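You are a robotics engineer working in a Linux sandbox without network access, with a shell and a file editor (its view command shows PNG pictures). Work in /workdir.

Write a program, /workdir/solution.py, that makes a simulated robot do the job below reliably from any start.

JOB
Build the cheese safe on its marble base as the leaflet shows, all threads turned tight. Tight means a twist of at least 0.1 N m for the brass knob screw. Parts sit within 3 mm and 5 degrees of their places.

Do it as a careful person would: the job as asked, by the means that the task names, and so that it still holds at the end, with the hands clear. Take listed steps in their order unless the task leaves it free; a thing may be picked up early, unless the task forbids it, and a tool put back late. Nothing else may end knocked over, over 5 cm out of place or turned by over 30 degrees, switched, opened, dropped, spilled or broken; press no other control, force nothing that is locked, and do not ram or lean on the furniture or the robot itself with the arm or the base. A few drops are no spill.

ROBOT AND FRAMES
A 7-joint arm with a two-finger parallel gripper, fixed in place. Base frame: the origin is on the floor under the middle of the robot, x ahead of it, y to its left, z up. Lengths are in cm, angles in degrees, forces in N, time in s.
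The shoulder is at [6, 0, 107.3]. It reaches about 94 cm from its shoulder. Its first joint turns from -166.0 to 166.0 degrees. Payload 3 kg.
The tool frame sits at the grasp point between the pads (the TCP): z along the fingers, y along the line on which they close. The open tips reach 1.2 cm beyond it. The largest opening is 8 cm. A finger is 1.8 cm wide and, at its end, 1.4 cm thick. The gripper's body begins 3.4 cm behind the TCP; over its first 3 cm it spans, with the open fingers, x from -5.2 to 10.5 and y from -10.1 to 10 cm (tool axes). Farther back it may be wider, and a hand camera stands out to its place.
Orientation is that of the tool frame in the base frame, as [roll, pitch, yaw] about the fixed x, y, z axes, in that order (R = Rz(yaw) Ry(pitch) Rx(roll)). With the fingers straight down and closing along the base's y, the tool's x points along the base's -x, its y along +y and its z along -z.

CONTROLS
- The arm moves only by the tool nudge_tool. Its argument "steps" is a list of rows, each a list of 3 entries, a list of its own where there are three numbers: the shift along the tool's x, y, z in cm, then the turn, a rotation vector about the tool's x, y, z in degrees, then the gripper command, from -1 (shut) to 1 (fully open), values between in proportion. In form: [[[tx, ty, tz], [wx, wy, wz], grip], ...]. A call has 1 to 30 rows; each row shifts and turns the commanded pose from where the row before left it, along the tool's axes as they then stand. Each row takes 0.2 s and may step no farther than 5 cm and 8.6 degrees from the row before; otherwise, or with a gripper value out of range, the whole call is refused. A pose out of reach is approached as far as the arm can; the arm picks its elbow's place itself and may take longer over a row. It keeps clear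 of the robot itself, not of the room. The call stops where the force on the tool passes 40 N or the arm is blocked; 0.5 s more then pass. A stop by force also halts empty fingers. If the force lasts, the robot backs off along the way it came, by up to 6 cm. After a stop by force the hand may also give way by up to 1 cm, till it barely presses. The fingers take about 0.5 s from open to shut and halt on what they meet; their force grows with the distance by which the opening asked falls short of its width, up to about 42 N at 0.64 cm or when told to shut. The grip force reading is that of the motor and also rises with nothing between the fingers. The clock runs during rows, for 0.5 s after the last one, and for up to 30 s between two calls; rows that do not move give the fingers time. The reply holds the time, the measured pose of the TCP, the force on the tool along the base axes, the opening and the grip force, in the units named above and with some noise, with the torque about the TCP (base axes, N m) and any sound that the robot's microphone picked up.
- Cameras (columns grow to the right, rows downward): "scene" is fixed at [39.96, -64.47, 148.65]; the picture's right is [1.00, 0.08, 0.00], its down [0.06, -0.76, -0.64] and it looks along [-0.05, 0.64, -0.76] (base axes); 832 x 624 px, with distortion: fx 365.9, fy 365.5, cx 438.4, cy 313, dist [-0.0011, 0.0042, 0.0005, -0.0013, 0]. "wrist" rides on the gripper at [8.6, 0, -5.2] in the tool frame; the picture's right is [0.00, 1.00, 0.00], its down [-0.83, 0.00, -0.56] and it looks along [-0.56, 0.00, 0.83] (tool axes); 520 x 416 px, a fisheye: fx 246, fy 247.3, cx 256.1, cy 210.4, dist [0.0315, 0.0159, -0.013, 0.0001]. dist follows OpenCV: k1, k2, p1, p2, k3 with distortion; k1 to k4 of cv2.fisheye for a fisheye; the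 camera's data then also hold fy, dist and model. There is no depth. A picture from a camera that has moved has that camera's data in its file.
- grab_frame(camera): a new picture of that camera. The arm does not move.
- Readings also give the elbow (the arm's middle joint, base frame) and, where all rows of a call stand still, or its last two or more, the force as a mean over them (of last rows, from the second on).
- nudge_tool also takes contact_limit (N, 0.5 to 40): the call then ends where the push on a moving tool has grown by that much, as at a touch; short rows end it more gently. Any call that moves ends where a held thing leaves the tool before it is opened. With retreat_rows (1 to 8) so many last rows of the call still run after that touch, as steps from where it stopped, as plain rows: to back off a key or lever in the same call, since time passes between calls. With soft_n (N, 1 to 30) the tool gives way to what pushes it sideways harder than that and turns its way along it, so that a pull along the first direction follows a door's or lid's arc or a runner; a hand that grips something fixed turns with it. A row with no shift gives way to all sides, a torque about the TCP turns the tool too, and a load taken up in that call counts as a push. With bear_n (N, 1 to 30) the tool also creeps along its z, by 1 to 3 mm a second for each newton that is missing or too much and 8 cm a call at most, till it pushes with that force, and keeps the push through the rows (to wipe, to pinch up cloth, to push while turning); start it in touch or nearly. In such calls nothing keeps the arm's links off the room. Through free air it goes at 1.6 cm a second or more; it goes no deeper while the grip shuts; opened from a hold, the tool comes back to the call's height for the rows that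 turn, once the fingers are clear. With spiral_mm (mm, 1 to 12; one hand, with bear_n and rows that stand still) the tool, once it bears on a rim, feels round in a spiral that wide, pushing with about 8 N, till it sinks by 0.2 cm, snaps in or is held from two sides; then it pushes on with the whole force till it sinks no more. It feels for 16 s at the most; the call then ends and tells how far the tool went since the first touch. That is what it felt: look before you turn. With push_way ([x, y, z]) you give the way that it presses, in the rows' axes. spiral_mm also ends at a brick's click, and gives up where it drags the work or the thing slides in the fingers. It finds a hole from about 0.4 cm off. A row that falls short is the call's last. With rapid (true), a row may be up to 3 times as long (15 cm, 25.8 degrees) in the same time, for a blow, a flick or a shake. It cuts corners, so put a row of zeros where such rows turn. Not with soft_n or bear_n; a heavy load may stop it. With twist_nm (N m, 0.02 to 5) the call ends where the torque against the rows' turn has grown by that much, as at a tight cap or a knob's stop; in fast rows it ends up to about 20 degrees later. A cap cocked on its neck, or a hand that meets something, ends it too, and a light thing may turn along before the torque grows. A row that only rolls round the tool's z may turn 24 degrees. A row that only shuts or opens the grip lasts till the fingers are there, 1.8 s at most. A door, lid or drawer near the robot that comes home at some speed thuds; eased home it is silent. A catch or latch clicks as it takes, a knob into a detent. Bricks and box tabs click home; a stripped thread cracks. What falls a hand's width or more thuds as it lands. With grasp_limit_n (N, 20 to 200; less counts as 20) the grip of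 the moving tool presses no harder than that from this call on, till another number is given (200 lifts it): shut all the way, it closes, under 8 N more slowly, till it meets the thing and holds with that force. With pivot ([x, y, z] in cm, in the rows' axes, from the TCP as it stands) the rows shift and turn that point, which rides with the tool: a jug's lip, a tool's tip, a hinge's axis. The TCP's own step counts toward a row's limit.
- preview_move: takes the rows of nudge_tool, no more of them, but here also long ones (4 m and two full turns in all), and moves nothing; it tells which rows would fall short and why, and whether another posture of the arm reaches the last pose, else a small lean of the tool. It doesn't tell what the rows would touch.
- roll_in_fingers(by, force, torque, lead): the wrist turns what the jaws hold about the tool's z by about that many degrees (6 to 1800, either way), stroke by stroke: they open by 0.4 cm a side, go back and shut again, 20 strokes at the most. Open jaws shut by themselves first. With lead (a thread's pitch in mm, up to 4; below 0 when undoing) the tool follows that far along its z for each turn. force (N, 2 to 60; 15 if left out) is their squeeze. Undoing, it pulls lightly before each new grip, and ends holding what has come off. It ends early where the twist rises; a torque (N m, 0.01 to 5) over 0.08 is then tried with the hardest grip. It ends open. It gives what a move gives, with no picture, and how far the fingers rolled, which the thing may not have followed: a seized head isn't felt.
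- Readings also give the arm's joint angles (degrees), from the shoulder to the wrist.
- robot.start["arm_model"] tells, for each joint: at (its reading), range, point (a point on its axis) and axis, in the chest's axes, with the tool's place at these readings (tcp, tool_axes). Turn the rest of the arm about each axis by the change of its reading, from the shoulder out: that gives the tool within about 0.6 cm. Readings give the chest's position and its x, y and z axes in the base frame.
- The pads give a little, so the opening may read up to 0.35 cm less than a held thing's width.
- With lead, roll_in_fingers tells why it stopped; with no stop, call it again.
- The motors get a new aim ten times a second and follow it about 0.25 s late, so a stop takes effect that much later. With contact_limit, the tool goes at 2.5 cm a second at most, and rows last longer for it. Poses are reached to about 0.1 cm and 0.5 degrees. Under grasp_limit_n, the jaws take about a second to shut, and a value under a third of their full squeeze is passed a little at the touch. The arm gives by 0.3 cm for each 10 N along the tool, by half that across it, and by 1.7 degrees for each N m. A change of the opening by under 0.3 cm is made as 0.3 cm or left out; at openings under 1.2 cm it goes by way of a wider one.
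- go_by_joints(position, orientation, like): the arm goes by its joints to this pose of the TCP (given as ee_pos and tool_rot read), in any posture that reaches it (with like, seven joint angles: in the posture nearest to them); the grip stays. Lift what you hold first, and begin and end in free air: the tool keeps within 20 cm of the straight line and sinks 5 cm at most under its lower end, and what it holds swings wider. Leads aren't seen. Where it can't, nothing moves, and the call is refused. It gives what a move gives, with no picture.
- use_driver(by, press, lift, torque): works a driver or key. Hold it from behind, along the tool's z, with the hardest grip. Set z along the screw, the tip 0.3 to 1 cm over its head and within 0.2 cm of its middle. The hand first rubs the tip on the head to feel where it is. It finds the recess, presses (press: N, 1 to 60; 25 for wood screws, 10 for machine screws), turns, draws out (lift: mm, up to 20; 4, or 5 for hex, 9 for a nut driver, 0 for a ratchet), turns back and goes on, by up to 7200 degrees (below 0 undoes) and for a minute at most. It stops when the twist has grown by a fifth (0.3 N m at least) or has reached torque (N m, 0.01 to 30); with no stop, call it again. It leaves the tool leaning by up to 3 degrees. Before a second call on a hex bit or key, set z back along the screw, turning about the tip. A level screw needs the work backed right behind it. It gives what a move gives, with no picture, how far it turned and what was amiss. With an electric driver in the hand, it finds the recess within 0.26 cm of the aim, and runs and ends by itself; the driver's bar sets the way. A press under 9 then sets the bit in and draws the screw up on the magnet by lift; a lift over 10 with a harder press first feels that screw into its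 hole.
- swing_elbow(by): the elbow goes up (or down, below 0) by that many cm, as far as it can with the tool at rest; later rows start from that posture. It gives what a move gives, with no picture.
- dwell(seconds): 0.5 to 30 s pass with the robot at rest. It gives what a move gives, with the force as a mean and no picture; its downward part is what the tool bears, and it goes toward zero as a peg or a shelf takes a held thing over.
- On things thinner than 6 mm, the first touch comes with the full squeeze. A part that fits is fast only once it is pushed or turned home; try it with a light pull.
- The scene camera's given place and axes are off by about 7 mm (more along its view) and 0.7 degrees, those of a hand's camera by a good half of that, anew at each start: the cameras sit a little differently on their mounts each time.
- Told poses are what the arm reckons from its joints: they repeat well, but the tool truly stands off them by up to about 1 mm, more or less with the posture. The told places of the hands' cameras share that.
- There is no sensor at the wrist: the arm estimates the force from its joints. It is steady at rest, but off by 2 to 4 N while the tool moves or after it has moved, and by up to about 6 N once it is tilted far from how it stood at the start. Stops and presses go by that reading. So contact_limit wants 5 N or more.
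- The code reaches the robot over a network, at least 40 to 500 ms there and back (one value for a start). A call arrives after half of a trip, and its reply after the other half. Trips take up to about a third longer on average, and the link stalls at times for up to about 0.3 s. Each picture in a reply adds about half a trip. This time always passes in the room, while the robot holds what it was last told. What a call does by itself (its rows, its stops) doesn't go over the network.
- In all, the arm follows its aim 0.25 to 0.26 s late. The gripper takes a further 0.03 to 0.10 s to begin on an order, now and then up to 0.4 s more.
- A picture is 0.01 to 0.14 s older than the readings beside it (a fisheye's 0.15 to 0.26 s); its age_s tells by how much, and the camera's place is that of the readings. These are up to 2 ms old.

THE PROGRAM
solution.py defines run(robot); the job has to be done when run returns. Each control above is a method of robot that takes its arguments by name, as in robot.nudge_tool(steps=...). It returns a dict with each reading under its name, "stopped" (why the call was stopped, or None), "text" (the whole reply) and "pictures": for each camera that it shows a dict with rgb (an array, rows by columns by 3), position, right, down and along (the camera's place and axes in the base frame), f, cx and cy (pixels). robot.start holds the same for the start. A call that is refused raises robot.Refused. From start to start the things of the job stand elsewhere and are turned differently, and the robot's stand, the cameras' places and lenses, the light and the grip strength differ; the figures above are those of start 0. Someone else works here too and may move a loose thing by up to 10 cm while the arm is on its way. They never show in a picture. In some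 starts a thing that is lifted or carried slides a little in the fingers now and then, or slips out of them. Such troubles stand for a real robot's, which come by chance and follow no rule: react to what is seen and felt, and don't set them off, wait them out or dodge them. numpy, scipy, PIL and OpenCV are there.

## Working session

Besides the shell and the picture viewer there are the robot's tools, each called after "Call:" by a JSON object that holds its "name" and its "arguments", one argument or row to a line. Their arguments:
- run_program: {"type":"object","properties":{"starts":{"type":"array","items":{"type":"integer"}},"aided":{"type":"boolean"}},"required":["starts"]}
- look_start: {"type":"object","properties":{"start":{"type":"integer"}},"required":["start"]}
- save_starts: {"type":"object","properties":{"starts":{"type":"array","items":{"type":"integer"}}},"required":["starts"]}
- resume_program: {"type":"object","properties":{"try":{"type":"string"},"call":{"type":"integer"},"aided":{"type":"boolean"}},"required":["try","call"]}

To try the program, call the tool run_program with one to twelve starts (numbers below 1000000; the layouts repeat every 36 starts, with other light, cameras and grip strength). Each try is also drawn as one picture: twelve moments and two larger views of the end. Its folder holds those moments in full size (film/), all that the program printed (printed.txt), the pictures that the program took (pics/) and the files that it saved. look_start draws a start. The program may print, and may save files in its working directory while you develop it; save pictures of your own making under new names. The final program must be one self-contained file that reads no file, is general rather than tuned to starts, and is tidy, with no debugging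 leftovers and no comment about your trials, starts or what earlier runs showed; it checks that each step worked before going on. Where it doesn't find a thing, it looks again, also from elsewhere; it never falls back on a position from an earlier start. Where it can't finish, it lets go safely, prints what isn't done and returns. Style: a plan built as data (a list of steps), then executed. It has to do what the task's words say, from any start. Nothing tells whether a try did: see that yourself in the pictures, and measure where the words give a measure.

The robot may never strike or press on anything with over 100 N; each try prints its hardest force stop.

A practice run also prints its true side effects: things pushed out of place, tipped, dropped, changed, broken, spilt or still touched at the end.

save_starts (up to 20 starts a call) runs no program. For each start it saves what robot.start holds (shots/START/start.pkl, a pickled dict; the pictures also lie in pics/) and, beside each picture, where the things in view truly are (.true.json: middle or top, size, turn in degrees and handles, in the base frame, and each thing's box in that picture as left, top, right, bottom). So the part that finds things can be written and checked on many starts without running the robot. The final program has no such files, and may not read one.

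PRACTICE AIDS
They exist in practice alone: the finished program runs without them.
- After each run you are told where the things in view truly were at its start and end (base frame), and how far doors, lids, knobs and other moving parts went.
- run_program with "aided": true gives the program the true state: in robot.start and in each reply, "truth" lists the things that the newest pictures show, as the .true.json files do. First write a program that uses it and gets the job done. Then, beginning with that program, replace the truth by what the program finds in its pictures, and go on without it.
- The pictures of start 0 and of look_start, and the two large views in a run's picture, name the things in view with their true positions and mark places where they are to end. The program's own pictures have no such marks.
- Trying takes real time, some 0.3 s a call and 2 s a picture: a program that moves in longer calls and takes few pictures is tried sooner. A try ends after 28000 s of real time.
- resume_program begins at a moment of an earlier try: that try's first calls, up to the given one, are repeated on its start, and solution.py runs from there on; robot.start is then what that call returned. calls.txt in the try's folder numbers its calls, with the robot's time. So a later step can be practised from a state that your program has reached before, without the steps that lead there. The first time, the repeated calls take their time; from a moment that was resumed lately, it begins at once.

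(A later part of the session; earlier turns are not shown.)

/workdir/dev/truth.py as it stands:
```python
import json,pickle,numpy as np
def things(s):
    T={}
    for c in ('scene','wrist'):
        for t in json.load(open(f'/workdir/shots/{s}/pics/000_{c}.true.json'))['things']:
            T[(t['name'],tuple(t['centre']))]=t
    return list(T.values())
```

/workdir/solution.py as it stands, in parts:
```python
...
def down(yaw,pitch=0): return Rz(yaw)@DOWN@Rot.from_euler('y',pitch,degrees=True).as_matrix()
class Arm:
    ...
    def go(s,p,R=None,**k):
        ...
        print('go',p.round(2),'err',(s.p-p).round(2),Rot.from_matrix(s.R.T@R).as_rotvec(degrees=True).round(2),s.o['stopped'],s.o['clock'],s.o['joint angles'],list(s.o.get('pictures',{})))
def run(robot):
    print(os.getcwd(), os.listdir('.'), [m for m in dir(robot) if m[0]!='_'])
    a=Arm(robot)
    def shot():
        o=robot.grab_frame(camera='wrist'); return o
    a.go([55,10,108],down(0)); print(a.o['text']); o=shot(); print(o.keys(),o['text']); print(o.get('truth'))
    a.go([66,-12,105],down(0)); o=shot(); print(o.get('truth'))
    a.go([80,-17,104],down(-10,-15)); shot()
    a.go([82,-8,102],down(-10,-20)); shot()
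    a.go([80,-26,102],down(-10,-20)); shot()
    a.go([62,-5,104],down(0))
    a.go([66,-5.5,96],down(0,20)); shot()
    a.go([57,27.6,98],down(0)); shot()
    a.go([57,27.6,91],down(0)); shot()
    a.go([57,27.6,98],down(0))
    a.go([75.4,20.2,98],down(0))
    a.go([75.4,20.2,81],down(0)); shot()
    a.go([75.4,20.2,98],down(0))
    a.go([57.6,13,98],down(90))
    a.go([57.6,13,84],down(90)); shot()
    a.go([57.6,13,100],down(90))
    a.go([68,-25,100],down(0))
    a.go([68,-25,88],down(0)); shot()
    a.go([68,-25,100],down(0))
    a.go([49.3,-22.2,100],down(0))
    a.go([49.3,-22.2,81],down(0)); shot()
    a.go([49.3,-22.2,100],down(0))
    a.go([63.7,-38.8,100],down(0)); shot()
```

View /workdir/view/a.png

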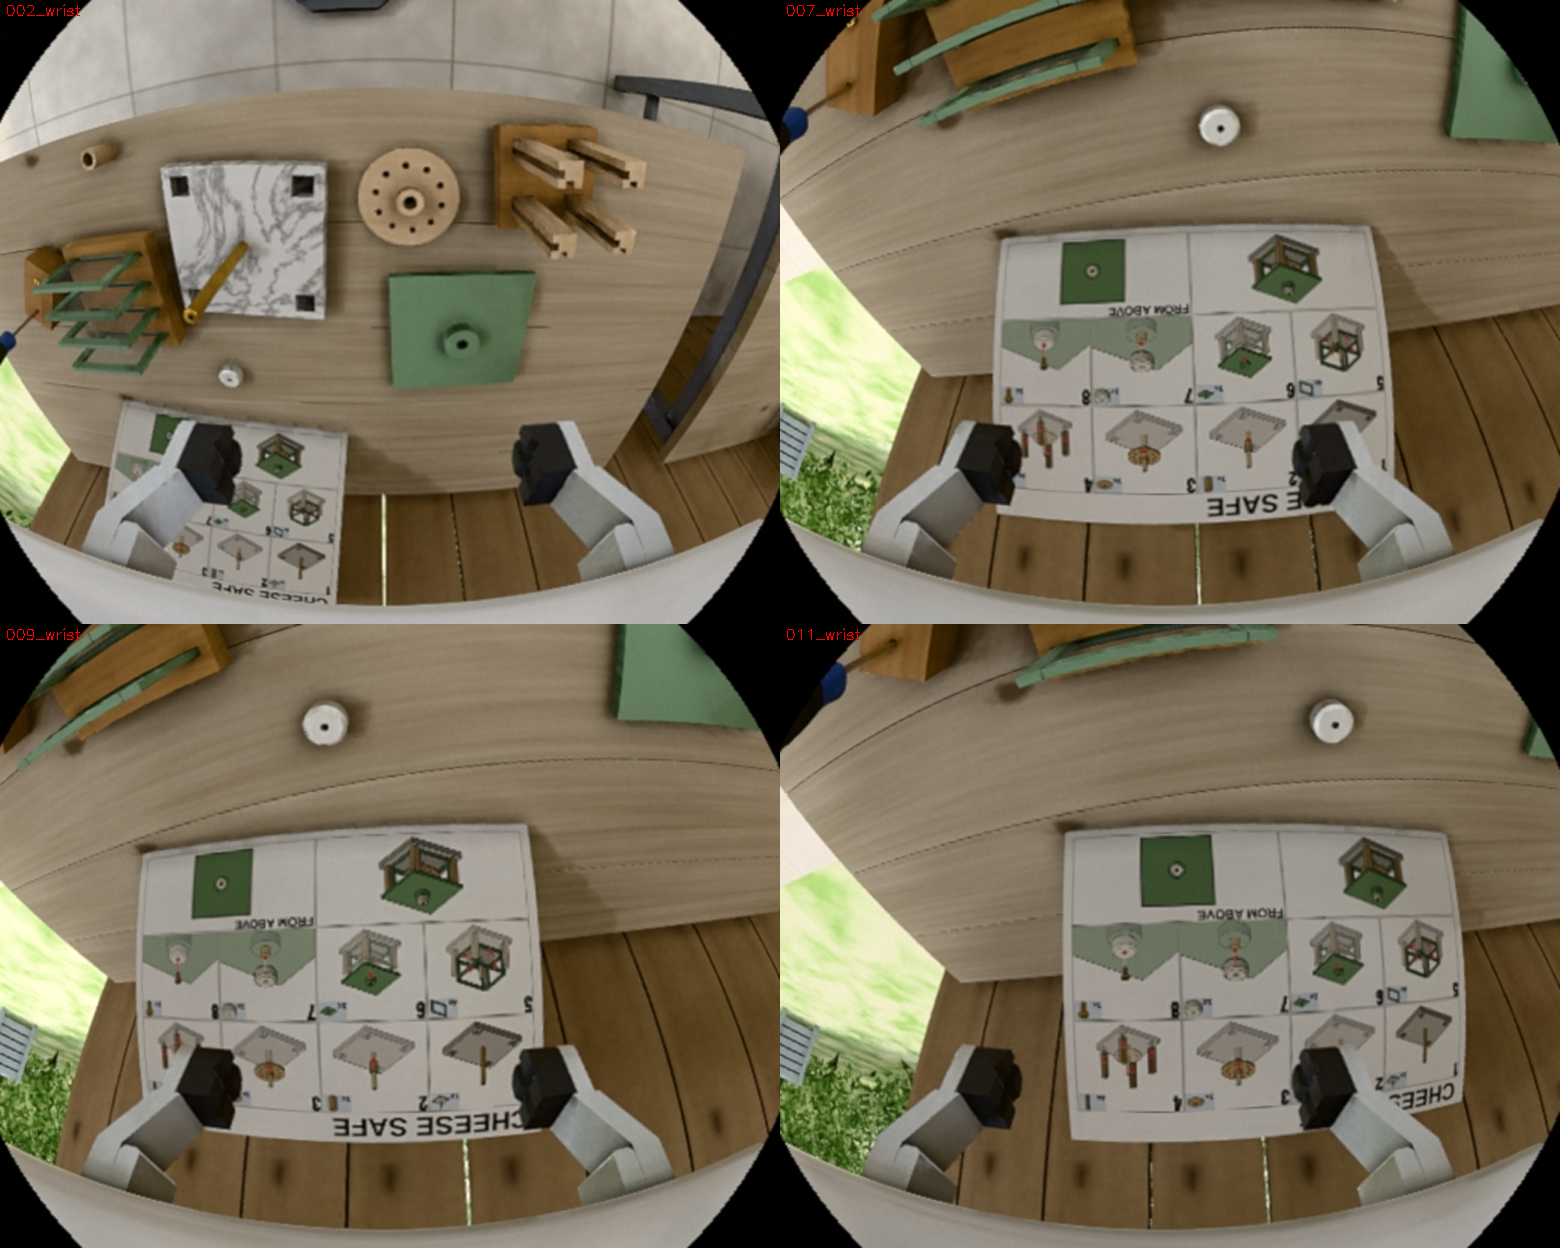

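View /workdir/view/b.png

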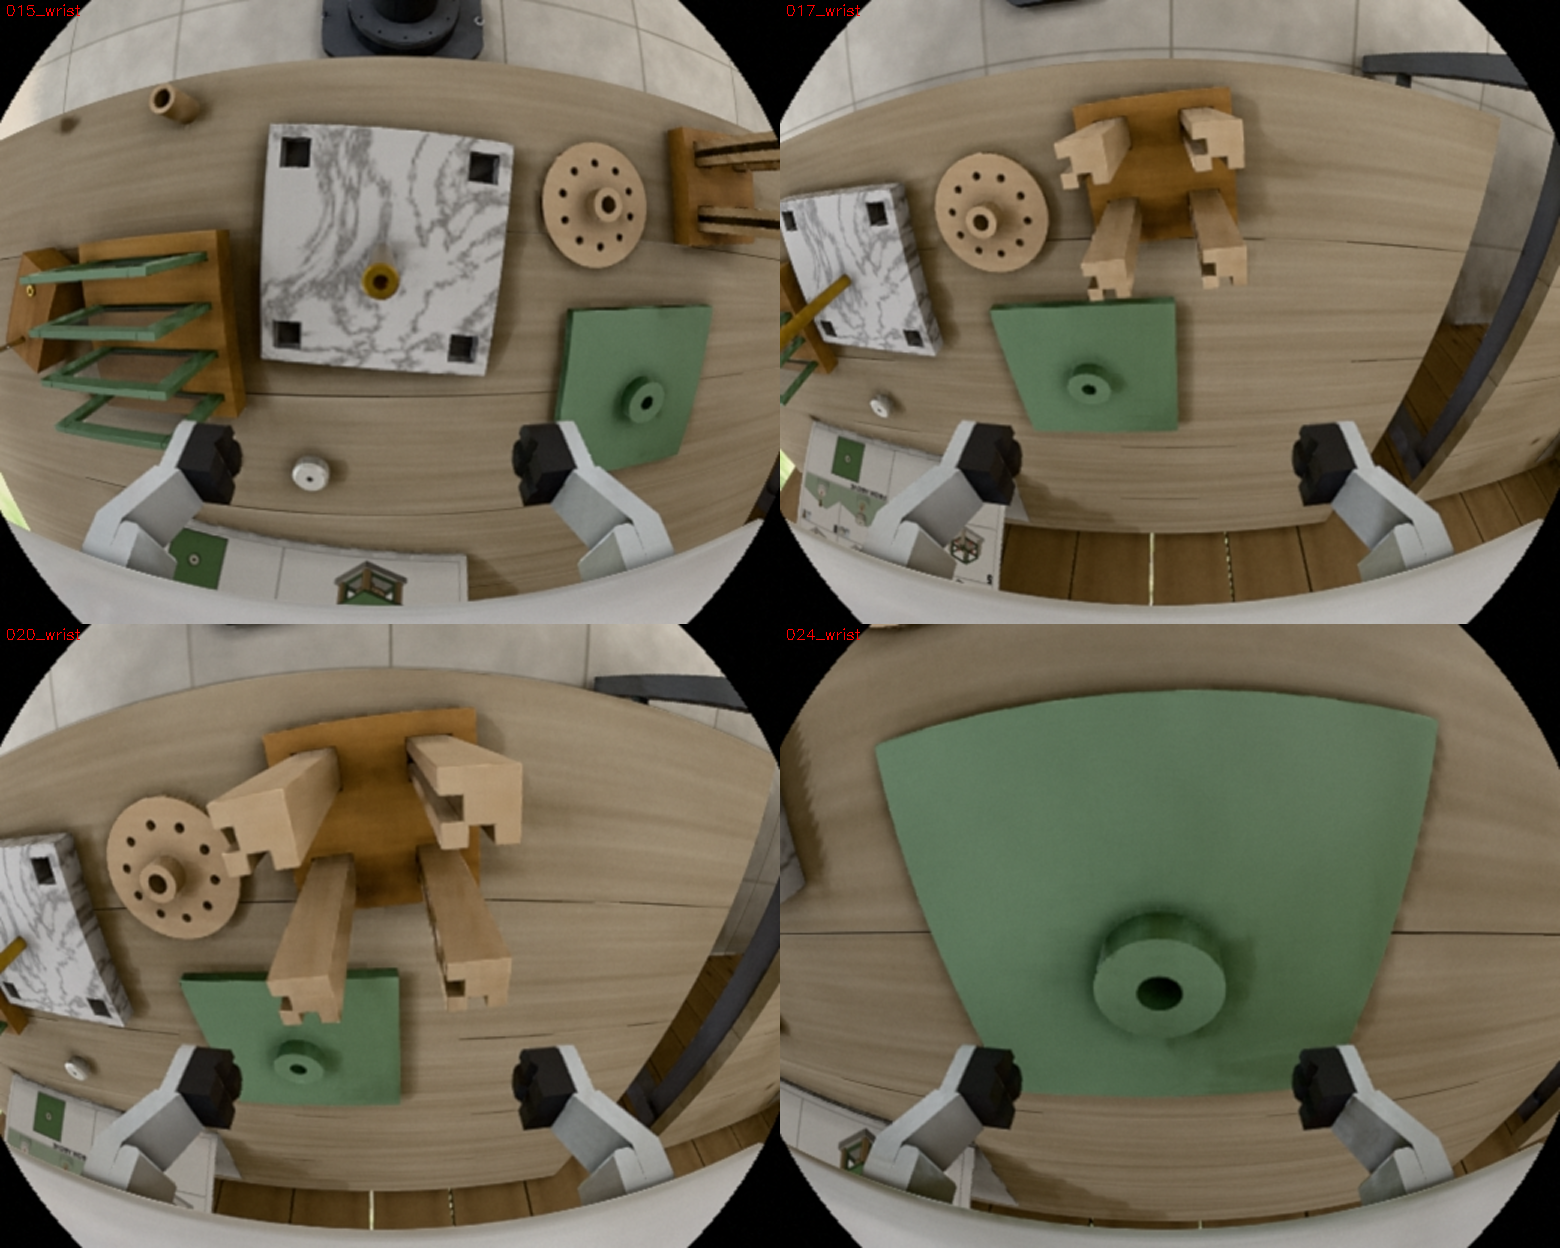

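View /workdir/view/c.png

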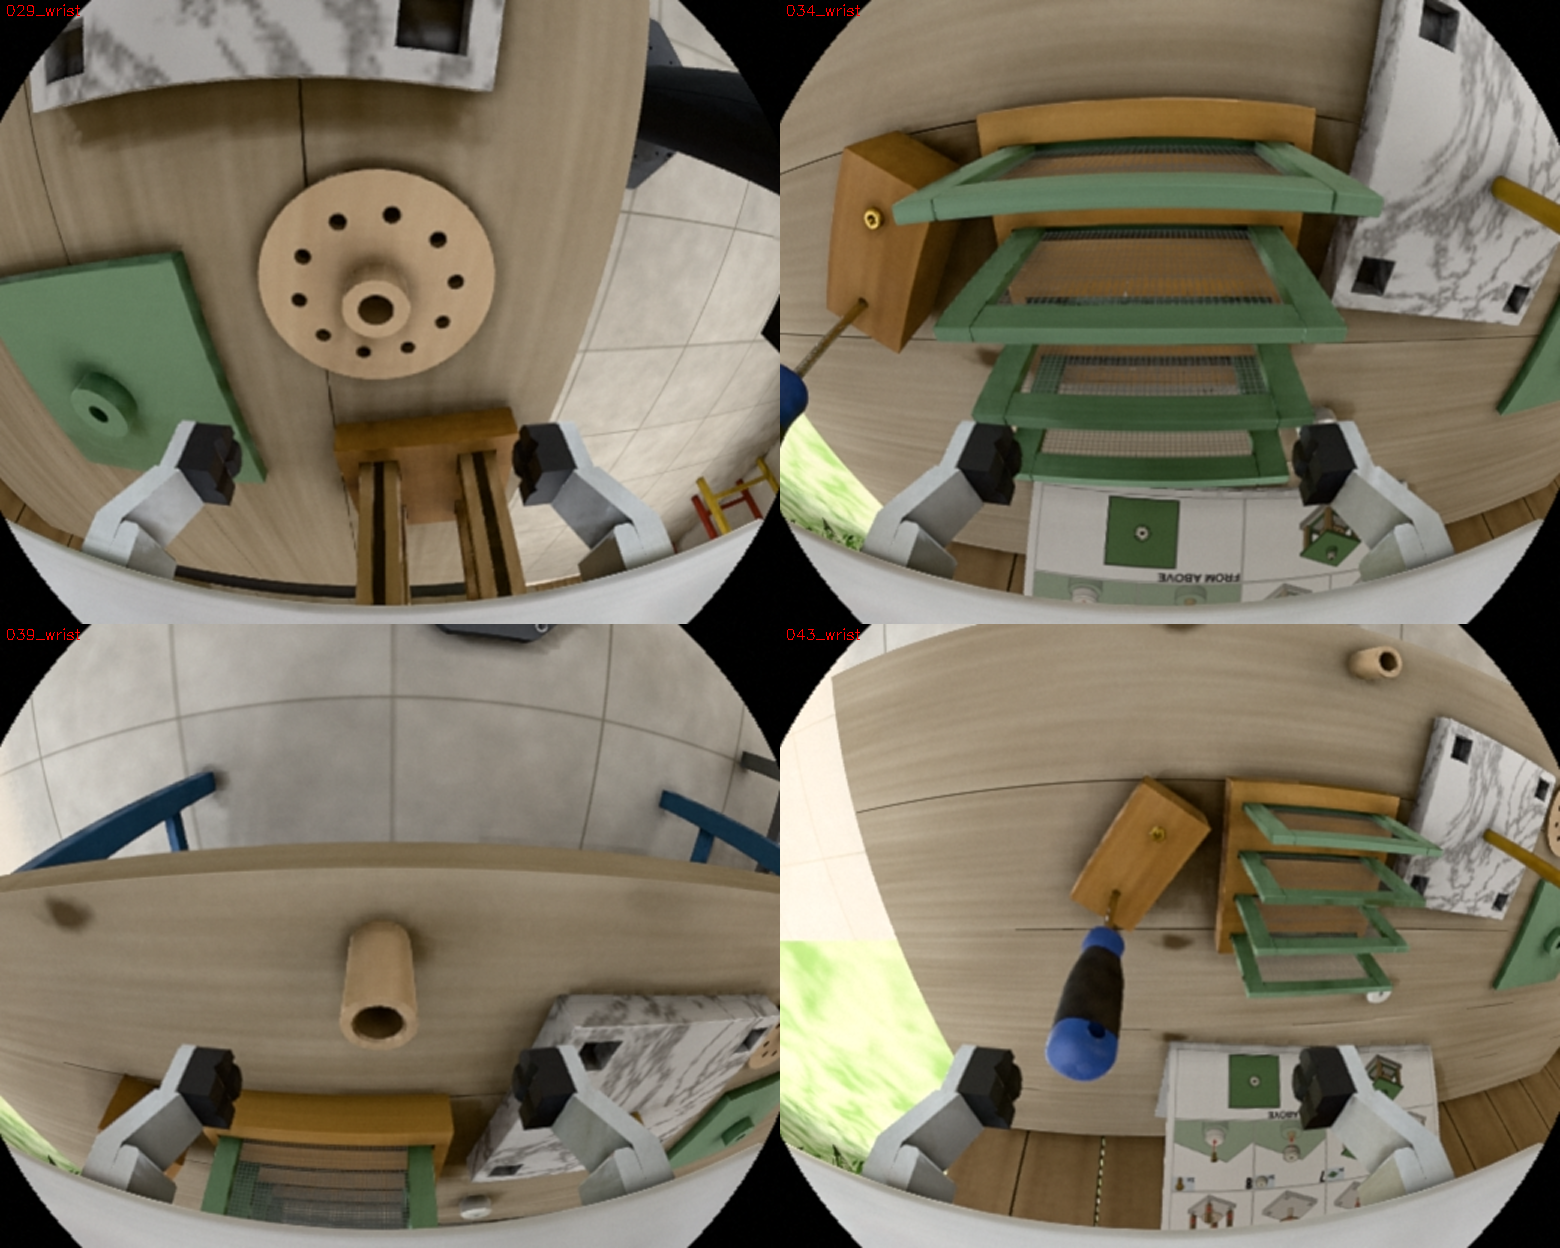

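```bash
cd /workdir; cat > dev/geo.py <<'E'
import json,numpy as np,cv2
from scipy.spatial.transform import Rotation as Rot
def load(path):
    d=json.load(open(path+'.json')); d['rgb']=cv2.imread(path+'.png')[:,:,::-1].copy(); return d
def project(d,P):
    P=np.asarray(P,float); R=np.array([d['right'],d['down'],d['along']])
    q=(P-np.array(d['position']))@R.T
    k=d['dist']
    if d['model']=='fisheye':
        r=np.hypot(q[...,0],q[...,1])+1e-12; th=np.arctan2(r,q[...,2]); t2=th*th
        td=th*(1+t2*(k[0]+t2*(k[1]+t2*(k[2]+t2*k[3]))))
        return np.stack([d['f']*td*q[...,0]/r+d['cx'],d['fy']*td*q[...,1]/r+d['cy']],-1)
    x=q[...,0]/q[...,2];y=q[...,1]/q[...,2];r2=x*x+y*y;c=1+r2*(k[0]+r2*(k[1]+r2*k[4]))
    return np.stack([d['f']*(x*c+2*k[2]*x*y+k[3]*(r2+2*x*x))+d['cx'],d['fy']*(y*c+k[2]*(r2+2*y*y)+2*k[3]*x*y)+d['cy']],-1)
def plane(d,c,half,res,yaw=0,U=None,V=None):
    a=np.radians(yaw)
    U=np.array([np.cos(a),np.sin(a),0]) if U is None else np.array(U,float); V=np.array([np.sin(a),-np.cos(a),0]) if V is None else np.array(V,float)
    g=np.arange(-half,half+1e-9,res); P=np.array(c)+g[None,:,None]*U+g[:,None,None]*V
    uv=project(d,P).astype(np.float32)
    return cv2.remap(d['rgb'],uv[...,0],uv[...,1],cv2.INTER_CUBIC)
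def grid(im,half,res,step=1):
    im=im.copy(); n=im.shape[0]
    for v in np.arange(-np.floor(half/step)*step,half,step):
        i=int(round((v+half)/res))
        ov=im.copy(); cv2.line(ov,(i,0),(i,n),(255,0,0),1); cv2.line(ov,(0,i),(n,i),(255,0,0),1); im=cv2.addWeighted(im,.75,ov,.25,0) if abs(v)>1e-6 else cv2.addWeighted(im,.4,ov,.6,0)
    return im
def save(name,ims,cols=None):
    cols=cols or len(ims); H=max(i.shape[0] for i in ims);W=max(i.shape[1] for i in ims)
    ims=[cv2.copyMakeBorder(i,0,H-i.shape[0],0,W-i.shape[1],0) for i in ims]
    while len(ims)%cols: ims.append(ims[0]*0)
    cv2.imwrite('/workdir/view/'+name+'.png',np.vstack([np.hstack(ims[i:i+cols]) for i in range(0,len(ims),cols)])[:,:,::-1])
E
python3 - <<'E'
s=open('solution.py').read()
s=s[:s.index('def run(')]+'''
def run(robot):
    a=Arm(robot)
    def shot():
        return robot.grab_frame(camera='wrist')
    def cam(c,yaw,pitch):
        R=down(yaw,pitch); a.go(np.array(c)-R@np.array([8.6,0,-5.2]),R); robot.dwell(seconds=.5); shot()
    a.go([60,0,108],down(0))
    # leaflet
    cam([80,-12,104],-10,-25)
    cam([84,-8,101],-10,-25)
    cam([82,-26,101],-10,-25)
    cam([80,-8,92],-10,-25)
    cam([78,-24,92],-10,-25)
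    a.go([75,-12,104],down(0))
    cam([78,-12.4,83],0,0)
    a.go([75,-12,104],down(0))
    # rod
    cam([58,-5.5,99],0,10)
    cam([52,-5.5,96.5],0,0)
    a.go([60,0,108],down(0))
    cam([62,-9.5,99],90,10)
    a.go([60,0,108],down(0))
    # posts
    cam([49,27.6,96],0,10)
    a.go([57,27,104],down(0))
    cam([54,22,96],90,10)
    a.go([57,20,108],down(0))
    # sockets
    cam([49,-5.5,86],0,0)  if 0 else None
    # screw
    a.go([57,-38,108],down(0))
    cam([59,-38.8,110],0,0)
    a.go([50,-38,108],down(0))
    cam([42,-40,96],0,-25)
'''
open('solution.py','w').write(s)
E
```

```text
(no output)
```

Call:
{"name": "run_program", "arguments": {
  "starts": [0]
}}

```text
start 0: the program ran to its end; ended at 64 s after 48 calls; force stops 0; side effects: none; picture: runs/005_start0/film.png
truly, at the start (base frame, cm): marble base middle [62.0, -5.5, 82.1], turned -95.0 degrees; beech spacer sleeve middle [49.3, -22.2, 76.1], turned 12.0 degrees; round cheese shelf middle [57.6, 13.0, 75.1], turned -101.0 degrees; grooved post middle [50.9, 30.3, 80.8], turned -84.0 degrees; grooved post middle [51.6, 24.3, 80.8], turned -84.0 degrees; grooved post middle [57.5, 25.0, 80.8], turned -84.0 degrees; grooved post middle [56.8, 30.9, 80.8], turned -84.0 degrees; gauze panel middle [62.0, -25.8, 79.7], turned -90.0 degrees; gauze panel middle [66.0, -25.7, 79.7], turned -90.0 degrees; gauze panel middle [70.0, -25.7, 79.7], turned -90.0 degrees; gauze panel middle [74.0, -25.7, 79.7], turned -90.0 degrees; green safe roof middle [75.4, 20.2, 75.4], turned 2.0 degrees; white china knob middle [82.7, -12.4, 75.0], turned 5.0 degrees; brass knob screw middle [63.7, -38.8, 78.0], turned -125.0 degrees; post holder middle [54.2, 27.6, 75.1], turned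 -84.0 degrees
truly, at the end (base frame, cm): marble base middle [55.8, -3.9, 82.1], turned -94.0 degrees; beech spacer sleeve middle [49.3, -22.2, 76.1], turned 12.0 degrees; round cheese shelf middle [57.6, 13.0, 75.1], turned -101.0 degrees; grooved post middle [50.9, 30.3, 80.8], turned -84.0 degrees; grooved post middle [51.6, 24.3, 80.8], turned -84.0 degrees; gauze panel middle [62.0, -25.8, 79.7], turned -90.0 degrees; gauze panel middle [66.0, -25.7, 79.7], turned -90.0 degrees; gauze panel middle [70.0, -25.7, 79.7], turned -90.0 degrees; gauze panel middle [74.0, -25.7, 79.7], turned -90.0 degrees; green safe roof middle [75.4, 20.2, 75.4], turned 2.0 degrees; white china knob middle [82.7, -12.4, 75.0], turned 5.0 degrees; brass knob screw middle [63.7, -38.8, 78.0], turned -125.0 degrees; cross screwdriver middle [68.5, -42.1, 84.8], turned 141.0 degrees; screwdriver holder middle [66.2, -40.6, 76.2], turned -125.0 degrees; panel holder middle [68.0, -25.7, 75.3], turned -90.0 degrees
.74 102.92] err [-0.02 -0.01  0.16] [-0.12 -0.2   0.18] None 4.9 [2.9, 50.5, -21.0, 58.5, 19.8, 48.9, -7.3] []
go [93.84 -9.74 99.92] err [-0.06  0.18 -0.13] [-0.   0.2  0. ] None 7.5 [-0.1, 69.1, -19.6, 28.8, 18.1, 58.4, 0.6] []
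go [ 91.84 -27.74  99.92] err [ 1.22 13.26 -0.05] [-0.   0.2  0. ] None 10.1 [-8.4, 67.1, -3.1, 30.9, 2.9, 56.9, 0.0] []
go [89.84 -9.74 90.92] err [0.01 0.03 0.09] [0.  0.3 0. ] None 12.9 [-5.5, 54.6, -1.4, 66.7, -1.0, 33.4, 4.6] []
go [ 87.84 -25.74  90.92] err [ 0.08  0.04 -0.06] [ 0.08 -0.4   0.18] None 15.9 [-19.2, 59.3, 2.4, 58.1, 2.4, 38.4, -10.1] []
go [ 75. -12. 104.] err [-0.04 -0.02 -0.1 ] [-0.1  0.4 -0.3] None 19.1 [-12.4, 28.5, 3.2, 83.3, -1.7, 67.7, -8.6] []
go [ 86.6 -12.4  77.8] err [-1.19  0.2   2.19] [ 0.1 -0.1  0.1] None 21.6 [-9.1, 83.1, 1.5, 22.3, -1.4, 74.8, -8.7] []
go [ 75. -12. 104.] err [-0.05 -0.01  0.01] [ 0.1 -0.1  0.1] None 25.6 [-10.1, 28.8, 0.2, 82.5, 0.0, 68.8, -10.0] []
go [65.57 -5.5  92.39] err [0.14 0.07 0.04] [-0.1  0.1 -0. ] None 27.3 [-6.0, 23.6, 1.1, 106.8, -1.6, 59.5, -4.0] []
go [60.6 -5.5 91.3] err [-0.11 -0.03 -0.03] [-0.1 -0.2  0. ] None 29.8 [-6.9, 13.0, 1.1, 127.3, -0.5, 39.9, -5.4] []
go [ 60.   0. 108.] err [-0.06 -0.04  0.04] [-0.1  0.2 -0.1] None 32.8 [-3.7, -1.9, 3.6, 119.4, 0.1, 62.3, 0.0] []
go [62.   -1.93 92.39] err [ 0.05  0.02 -0.04] [-0.08  0.3  -0.1 ] None 35.9 [-5.6, 13.9, 5.7, 124.1, -16.4, 43.2, -77.9] []
go [ 60.   0. 108.] err [-0.01 -0.03 -0.02] [-0.2  0.   0. ] None 40.2 [-3.0, -1.7, 3.0, 119.3, -0.1, 62.4, 0.0] []
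go [56.57 27.6  89.39] err [-0.08  0.07  0.01] [ 0.2 -0.1 -0. ] None 42.7 [13.8, 23.1, 14.5, 114.2, -1.0, 52.3, 28.3] []
go [ 57.  27. 104.] err [ 0.02 -0.06  0.06] [-0.1 -0.2 -0.1] None 45.5 [13.8, 6.9, 14.5, 114.6, -2.1, 58.9, 29.4] []
go [54.   29.57 89.39] err [0.1  0.14 0.02] [-0.39 -0.1   0.49] None 48.6 [13.4, 20.9, 21.0, 119.0, -21.5, 48.8, -41.8] []
go [ 57.  20. 108.] err [-0.09 -0.17 -0.03] [ 0.2  0.  -0.6] None 53.0 [8.0, -0.6, 13.1, 118.0, 0.4, 62.5, 21.6] []
go [ 57. -38. 108.] err [ 0.3  -0.05 -0.02] [-0.  -0.1  0.3] None 56.6 [-21.7, 16.2, -16.7, 96.5, 4.9, 68.1, -40.0] []
go [ 67.6 -38.8 104.8] err [-0.02  0.02 -0.03] [ 0.   0.  -0.3] None 57.9 [-22.4, 35.6, -14.1, 71.6, 8.5, 73.8, -36.0] []
go [ 50. -38. 108.] err [-0.04 -0.03  0.01] [-0.2 -0.1  0.3] None 61.0 [-23.1, 5.6, -18.4, 110.5, 1.8, 64.2, -42.5] []
go [ 51.99 -40.    94.92] err [ 0.01 -0.01  0.06] [ 0.22  0.1  -0.18] None 62.4 [-30.6, 14.2, -11.7, 124.2, 42.4, 29.3, -76.6] []
```

```bash
cd /workdir/runs/005_start0/pics; ls *wrist.png; cd /workdir/dev; python3 - <<'E'
from geo import *
import glob
F=sorted(glob.glob('../runs/005_start0/pics/*wrist.png'))[1:]
D=[load(f[:-4]) for f in F]
save('a',[cv2.resize(D[i]['rgb'][::-1,::-1][60:330],None,fx=2.6,fy=2.6,interpolation=cv2.INTER_CUBIC) for i in (1,3)],1)
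save('b',[cv2.resize(d['rgb'],None,fx=1.0,fy=1.0,interpolation=cv2.INTER_CUBIC) for d in D[4:]],3)
E
```

```text
000_wrist.png
005_wrist.png
008_wrist.png
012_wrist.png
015_wrist.png
019_wrist.png
024_wrist.png
029_wrist.png
032_wrist.png
037_wrist.png
042_wrist.png
047_wrist.png
053_wrist.png
058_wrist.png
```

View /workdir/view/a.png

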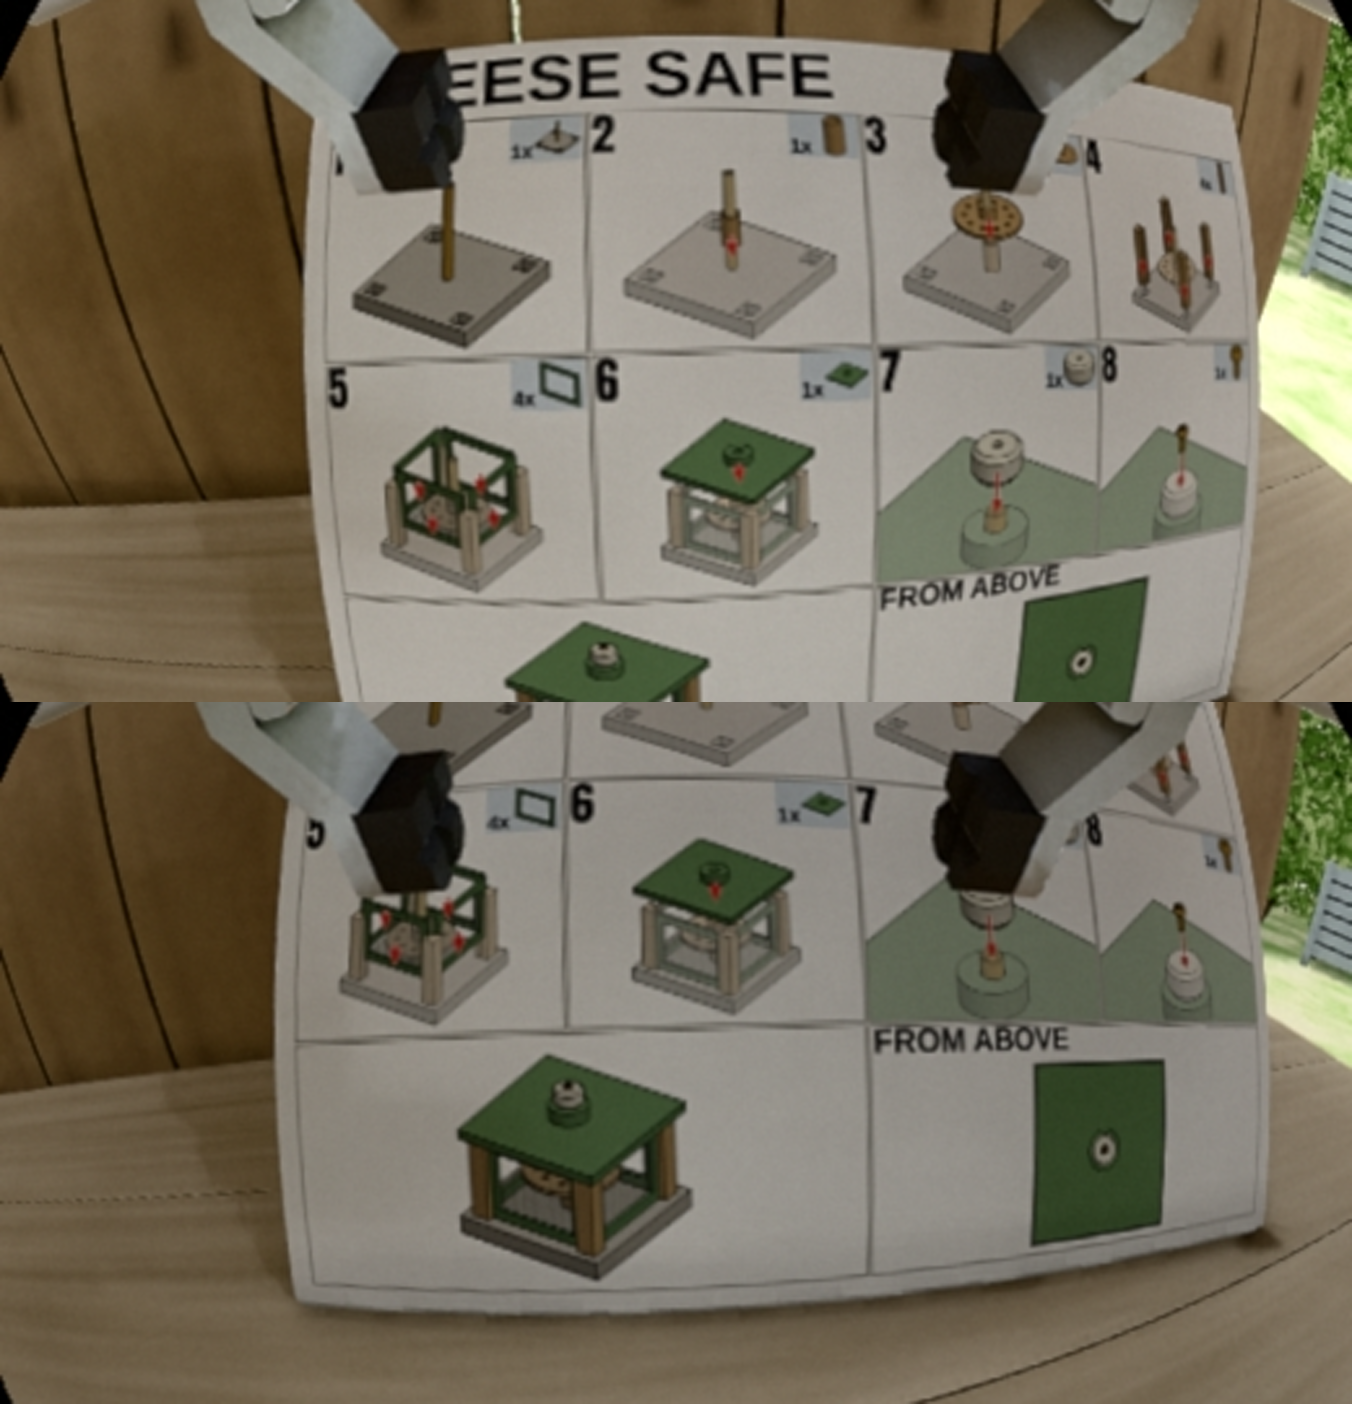

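View /workdir/view/b.png

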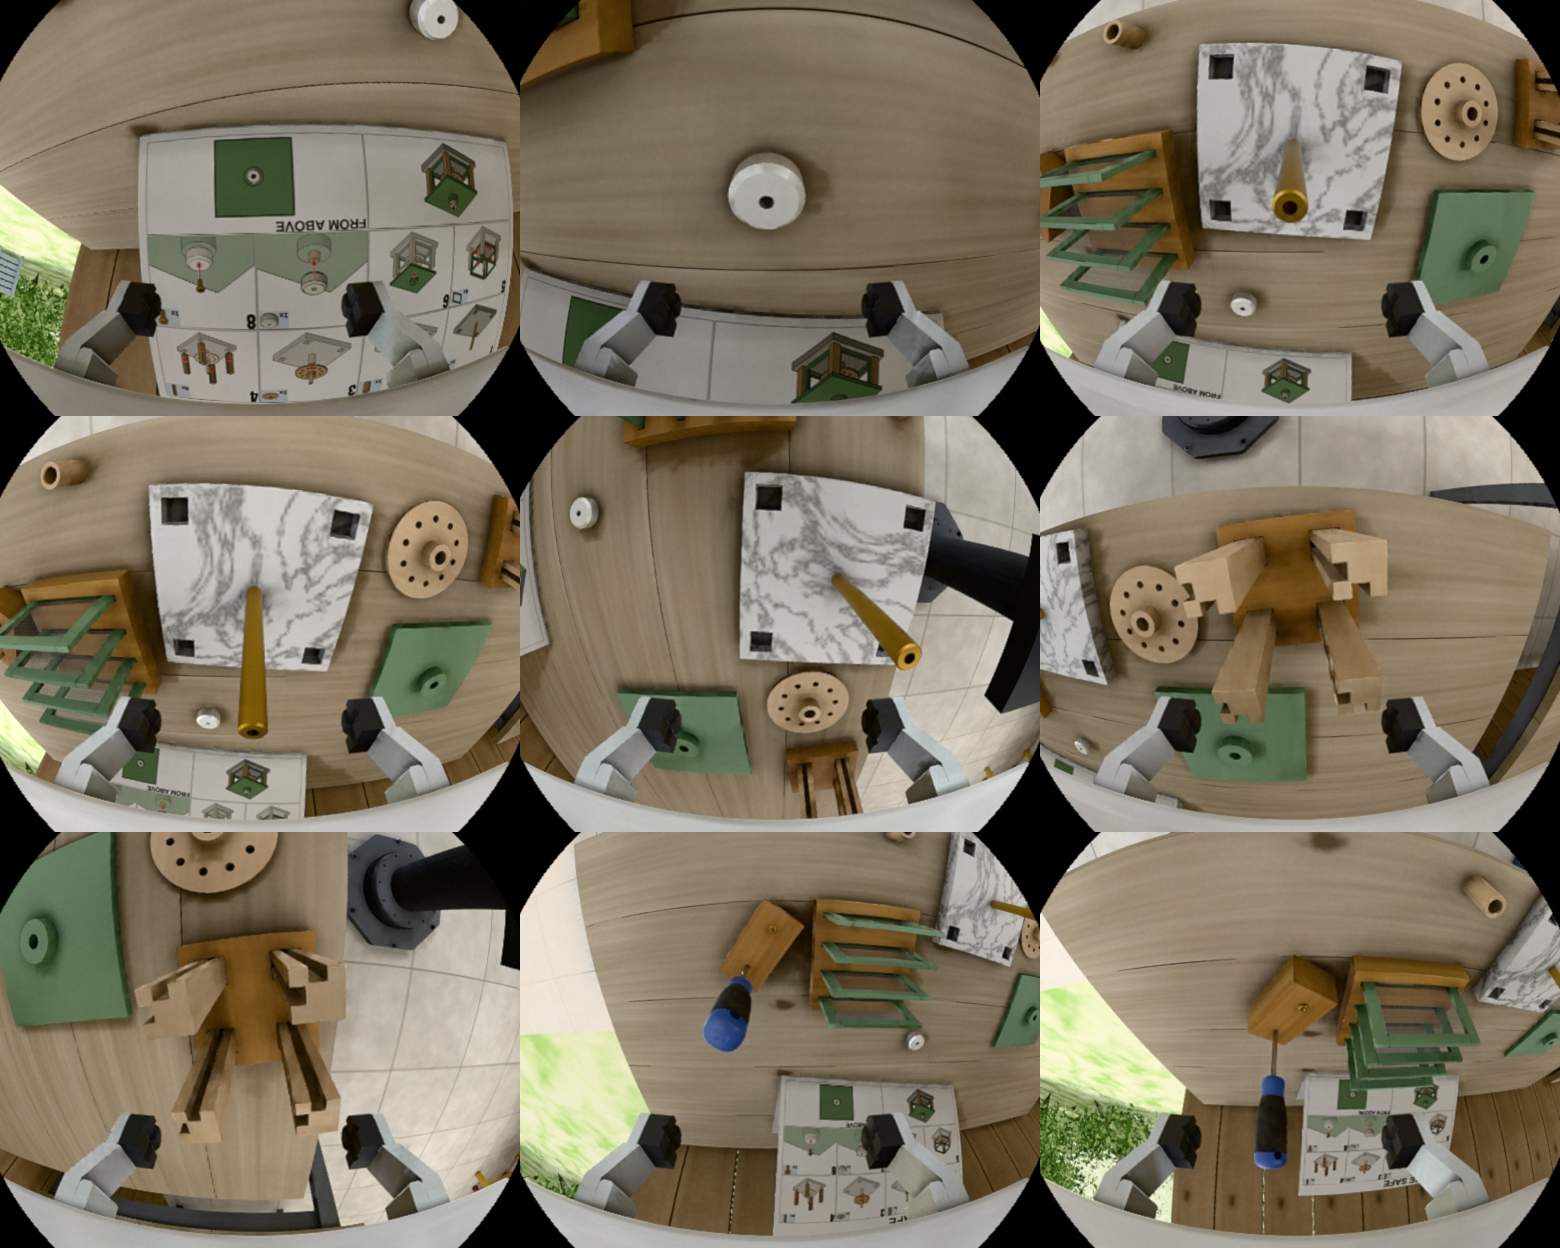

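```bash
cd /workdir/dev; python3 - <<'E'
from geo import *
L=lambda r,n: load(f'../runs/{r}/pics/{n:03d}_wrist')
a=L('005_start0',24); b=L('005_start0',37); c=L('005_start0',42); k=L('005_start0',19)
ims=[grid(plane(a,[62,-5.5,76],10,.04,-95),10,.04),
grid(plane(b,[50.9,30.3,86.8],2,.008,-84),2,.008,.5),
grid(plane(c,[51.6,24.3,86.8],2,.008,-84),2,.008,.5),
grid(plane(a,[62,-5.5,90.1],2,.008,-84),2,.008,.5),
grid(plane(k,[82.7,-12.4,76],2,.008,-84),2,.008,.5),
grid(plane(L('004_start0',39),[49.3,-22.2,78.2],2,.008,-84),2,.008,.5),
grid(plane(L('004_start0',29),[57.6,13,76.2],6,.024,-101),6,.024,1),
grid(plane(L('004_start0',24),[75.4,20.2,76.8],3,.012,2),3,.012,.5),
grid(plane(L('004_start0',34),[62,-25.8,79.7],7.5,.03,U=[0,1,0],V=[0,0,-1]),7.5,.03,1),
]
save('a',ims,3)
E
python3 - <<'E'
import sys; sys.path.insert(0,'/workdir/dev')
from truth import *
for s in range(36):
    o={}
    for t in things(s):
        r=np.hypot(t['centre'][0]-6,t['centre'][1]); n=t['name'].split()[-1]; o[n]=max(o.get(n,0),round(r))
    print(s,{k:v for k,v in o.items() if v>77},end='; ')
E
```

```text
0 {'knob': 78}; 1 {'roof': 78}; 2 {'roof': 78, 'knob': 80}; 3 {'roof': 88}; 4 {'panel': 82, 'roof': 88, 'knob': 81}; 5 {'roof': 84}; 6 {}; 7 {'post': 78, 'panel': 82, 'roof': 87, 'screwdriver': 80}; 8 {}; 9 {}; 10 {'panel': 84, 'roof': 79}; 11 {'sleeve': 88, 'roof': 87}; 12 {'roof': 82}; 13 {'panel': 78, 'roof': 83}; 14 {'roof': 80}; 15 {'roof': 82}; 16 {'roof': 79}; 17 {'sleeve': 78, 'panel': 81}; 18 {'roof': 79, 'knob': 79}; 19 {'sleeve': 81}; 20 {'roof': 83}; 21 {'sleeve': 79}; 22 {'leaflet': 88}; 23 {'roof': 85}; 24 {'sleeve': 79, 'roof': 84}; 25 {}; 26 {'roof': 83}; 27 {}; 28 {}; 29 {'base': 79, 'post': 78, 'roof': 88}; 30 {'roof': 83}; 31 {'roof': 80, 'screwdriver': 79}; 32 {}; 33 {'panel':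 79, 'roof': 87}; 34 {}; 35 {'roof': 81}; 
```

View /workdir/view/a.png

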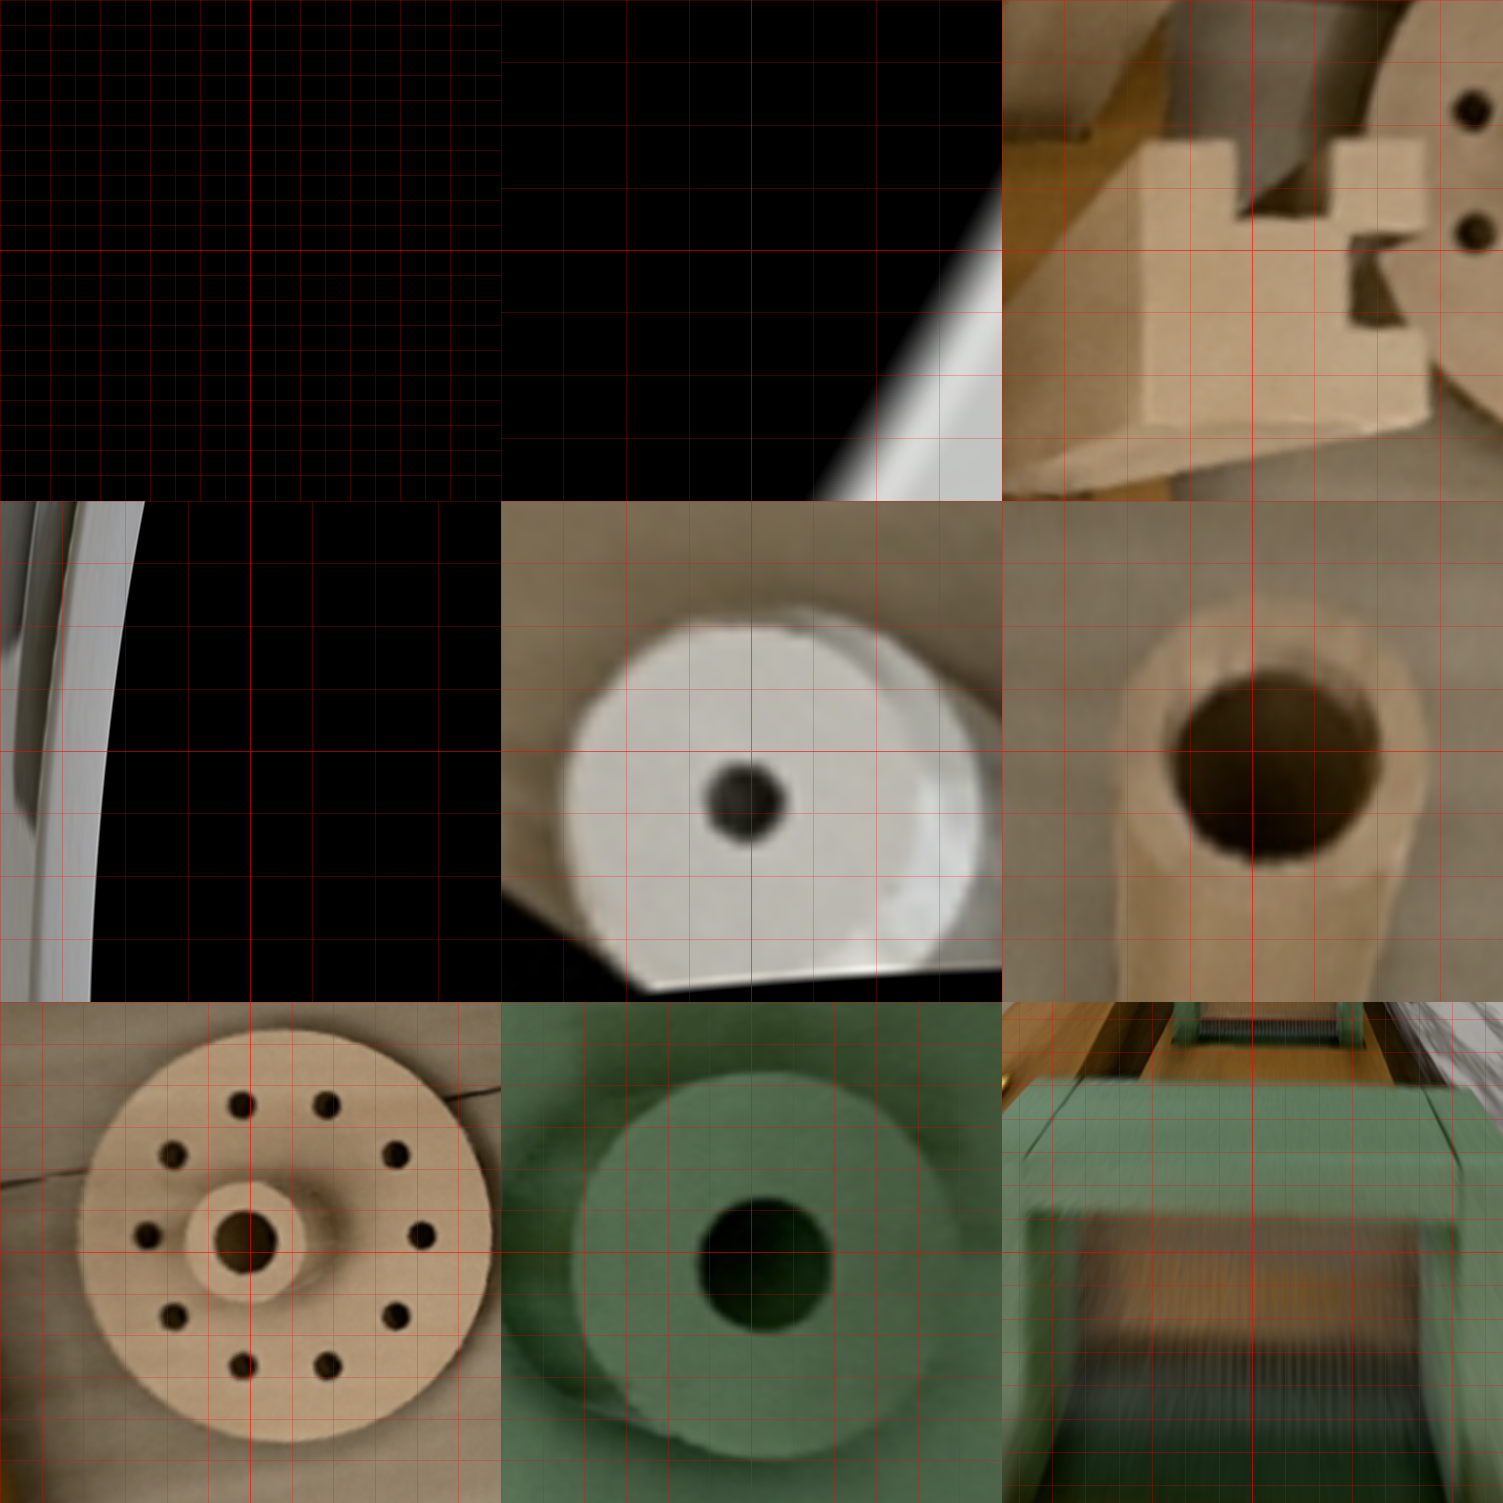

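```bash
cd /workdir/dev; python3 - <<'E'
from geo import *
L=lambda r,n: load(f'../runs/{r}/pics/{n:03d}_wrist')
a=L('005_start0',29); b=L('005_start0',32); k=L('005_start0',24); e=L('004_start0',29)
def so(i,j):
    t=np.radians(-95); return [62+np.cos(t)*i-np.sin(t)*j,-5.5+np.sin(t)*i+np.cos(t)*j,76]
ims=[grid(plane(a,[62,-5.5,76],10,.04,-95),10,.04),
grid(plane(e,so(-7,-7),2,.008,-95),2,.008,.5),
grid(plane(a,[62,-5.5,90.1],2,.008,-84),2,.008,.5),
grid(plane(k,[82.7,-12.4,76],2,.008,-84),2,.008,.5),
grid(plane(L('005_start0',58),[66.2,-40.6,78.5],7.5,.03,-125),7.5,.03,1),
grid(plane(L('004_start0',34),[63.7,-38.8,78.9],2,.008,-125),2,.008,.5),
]
save('a',ims,3)
E
```

```text
(no output)
```

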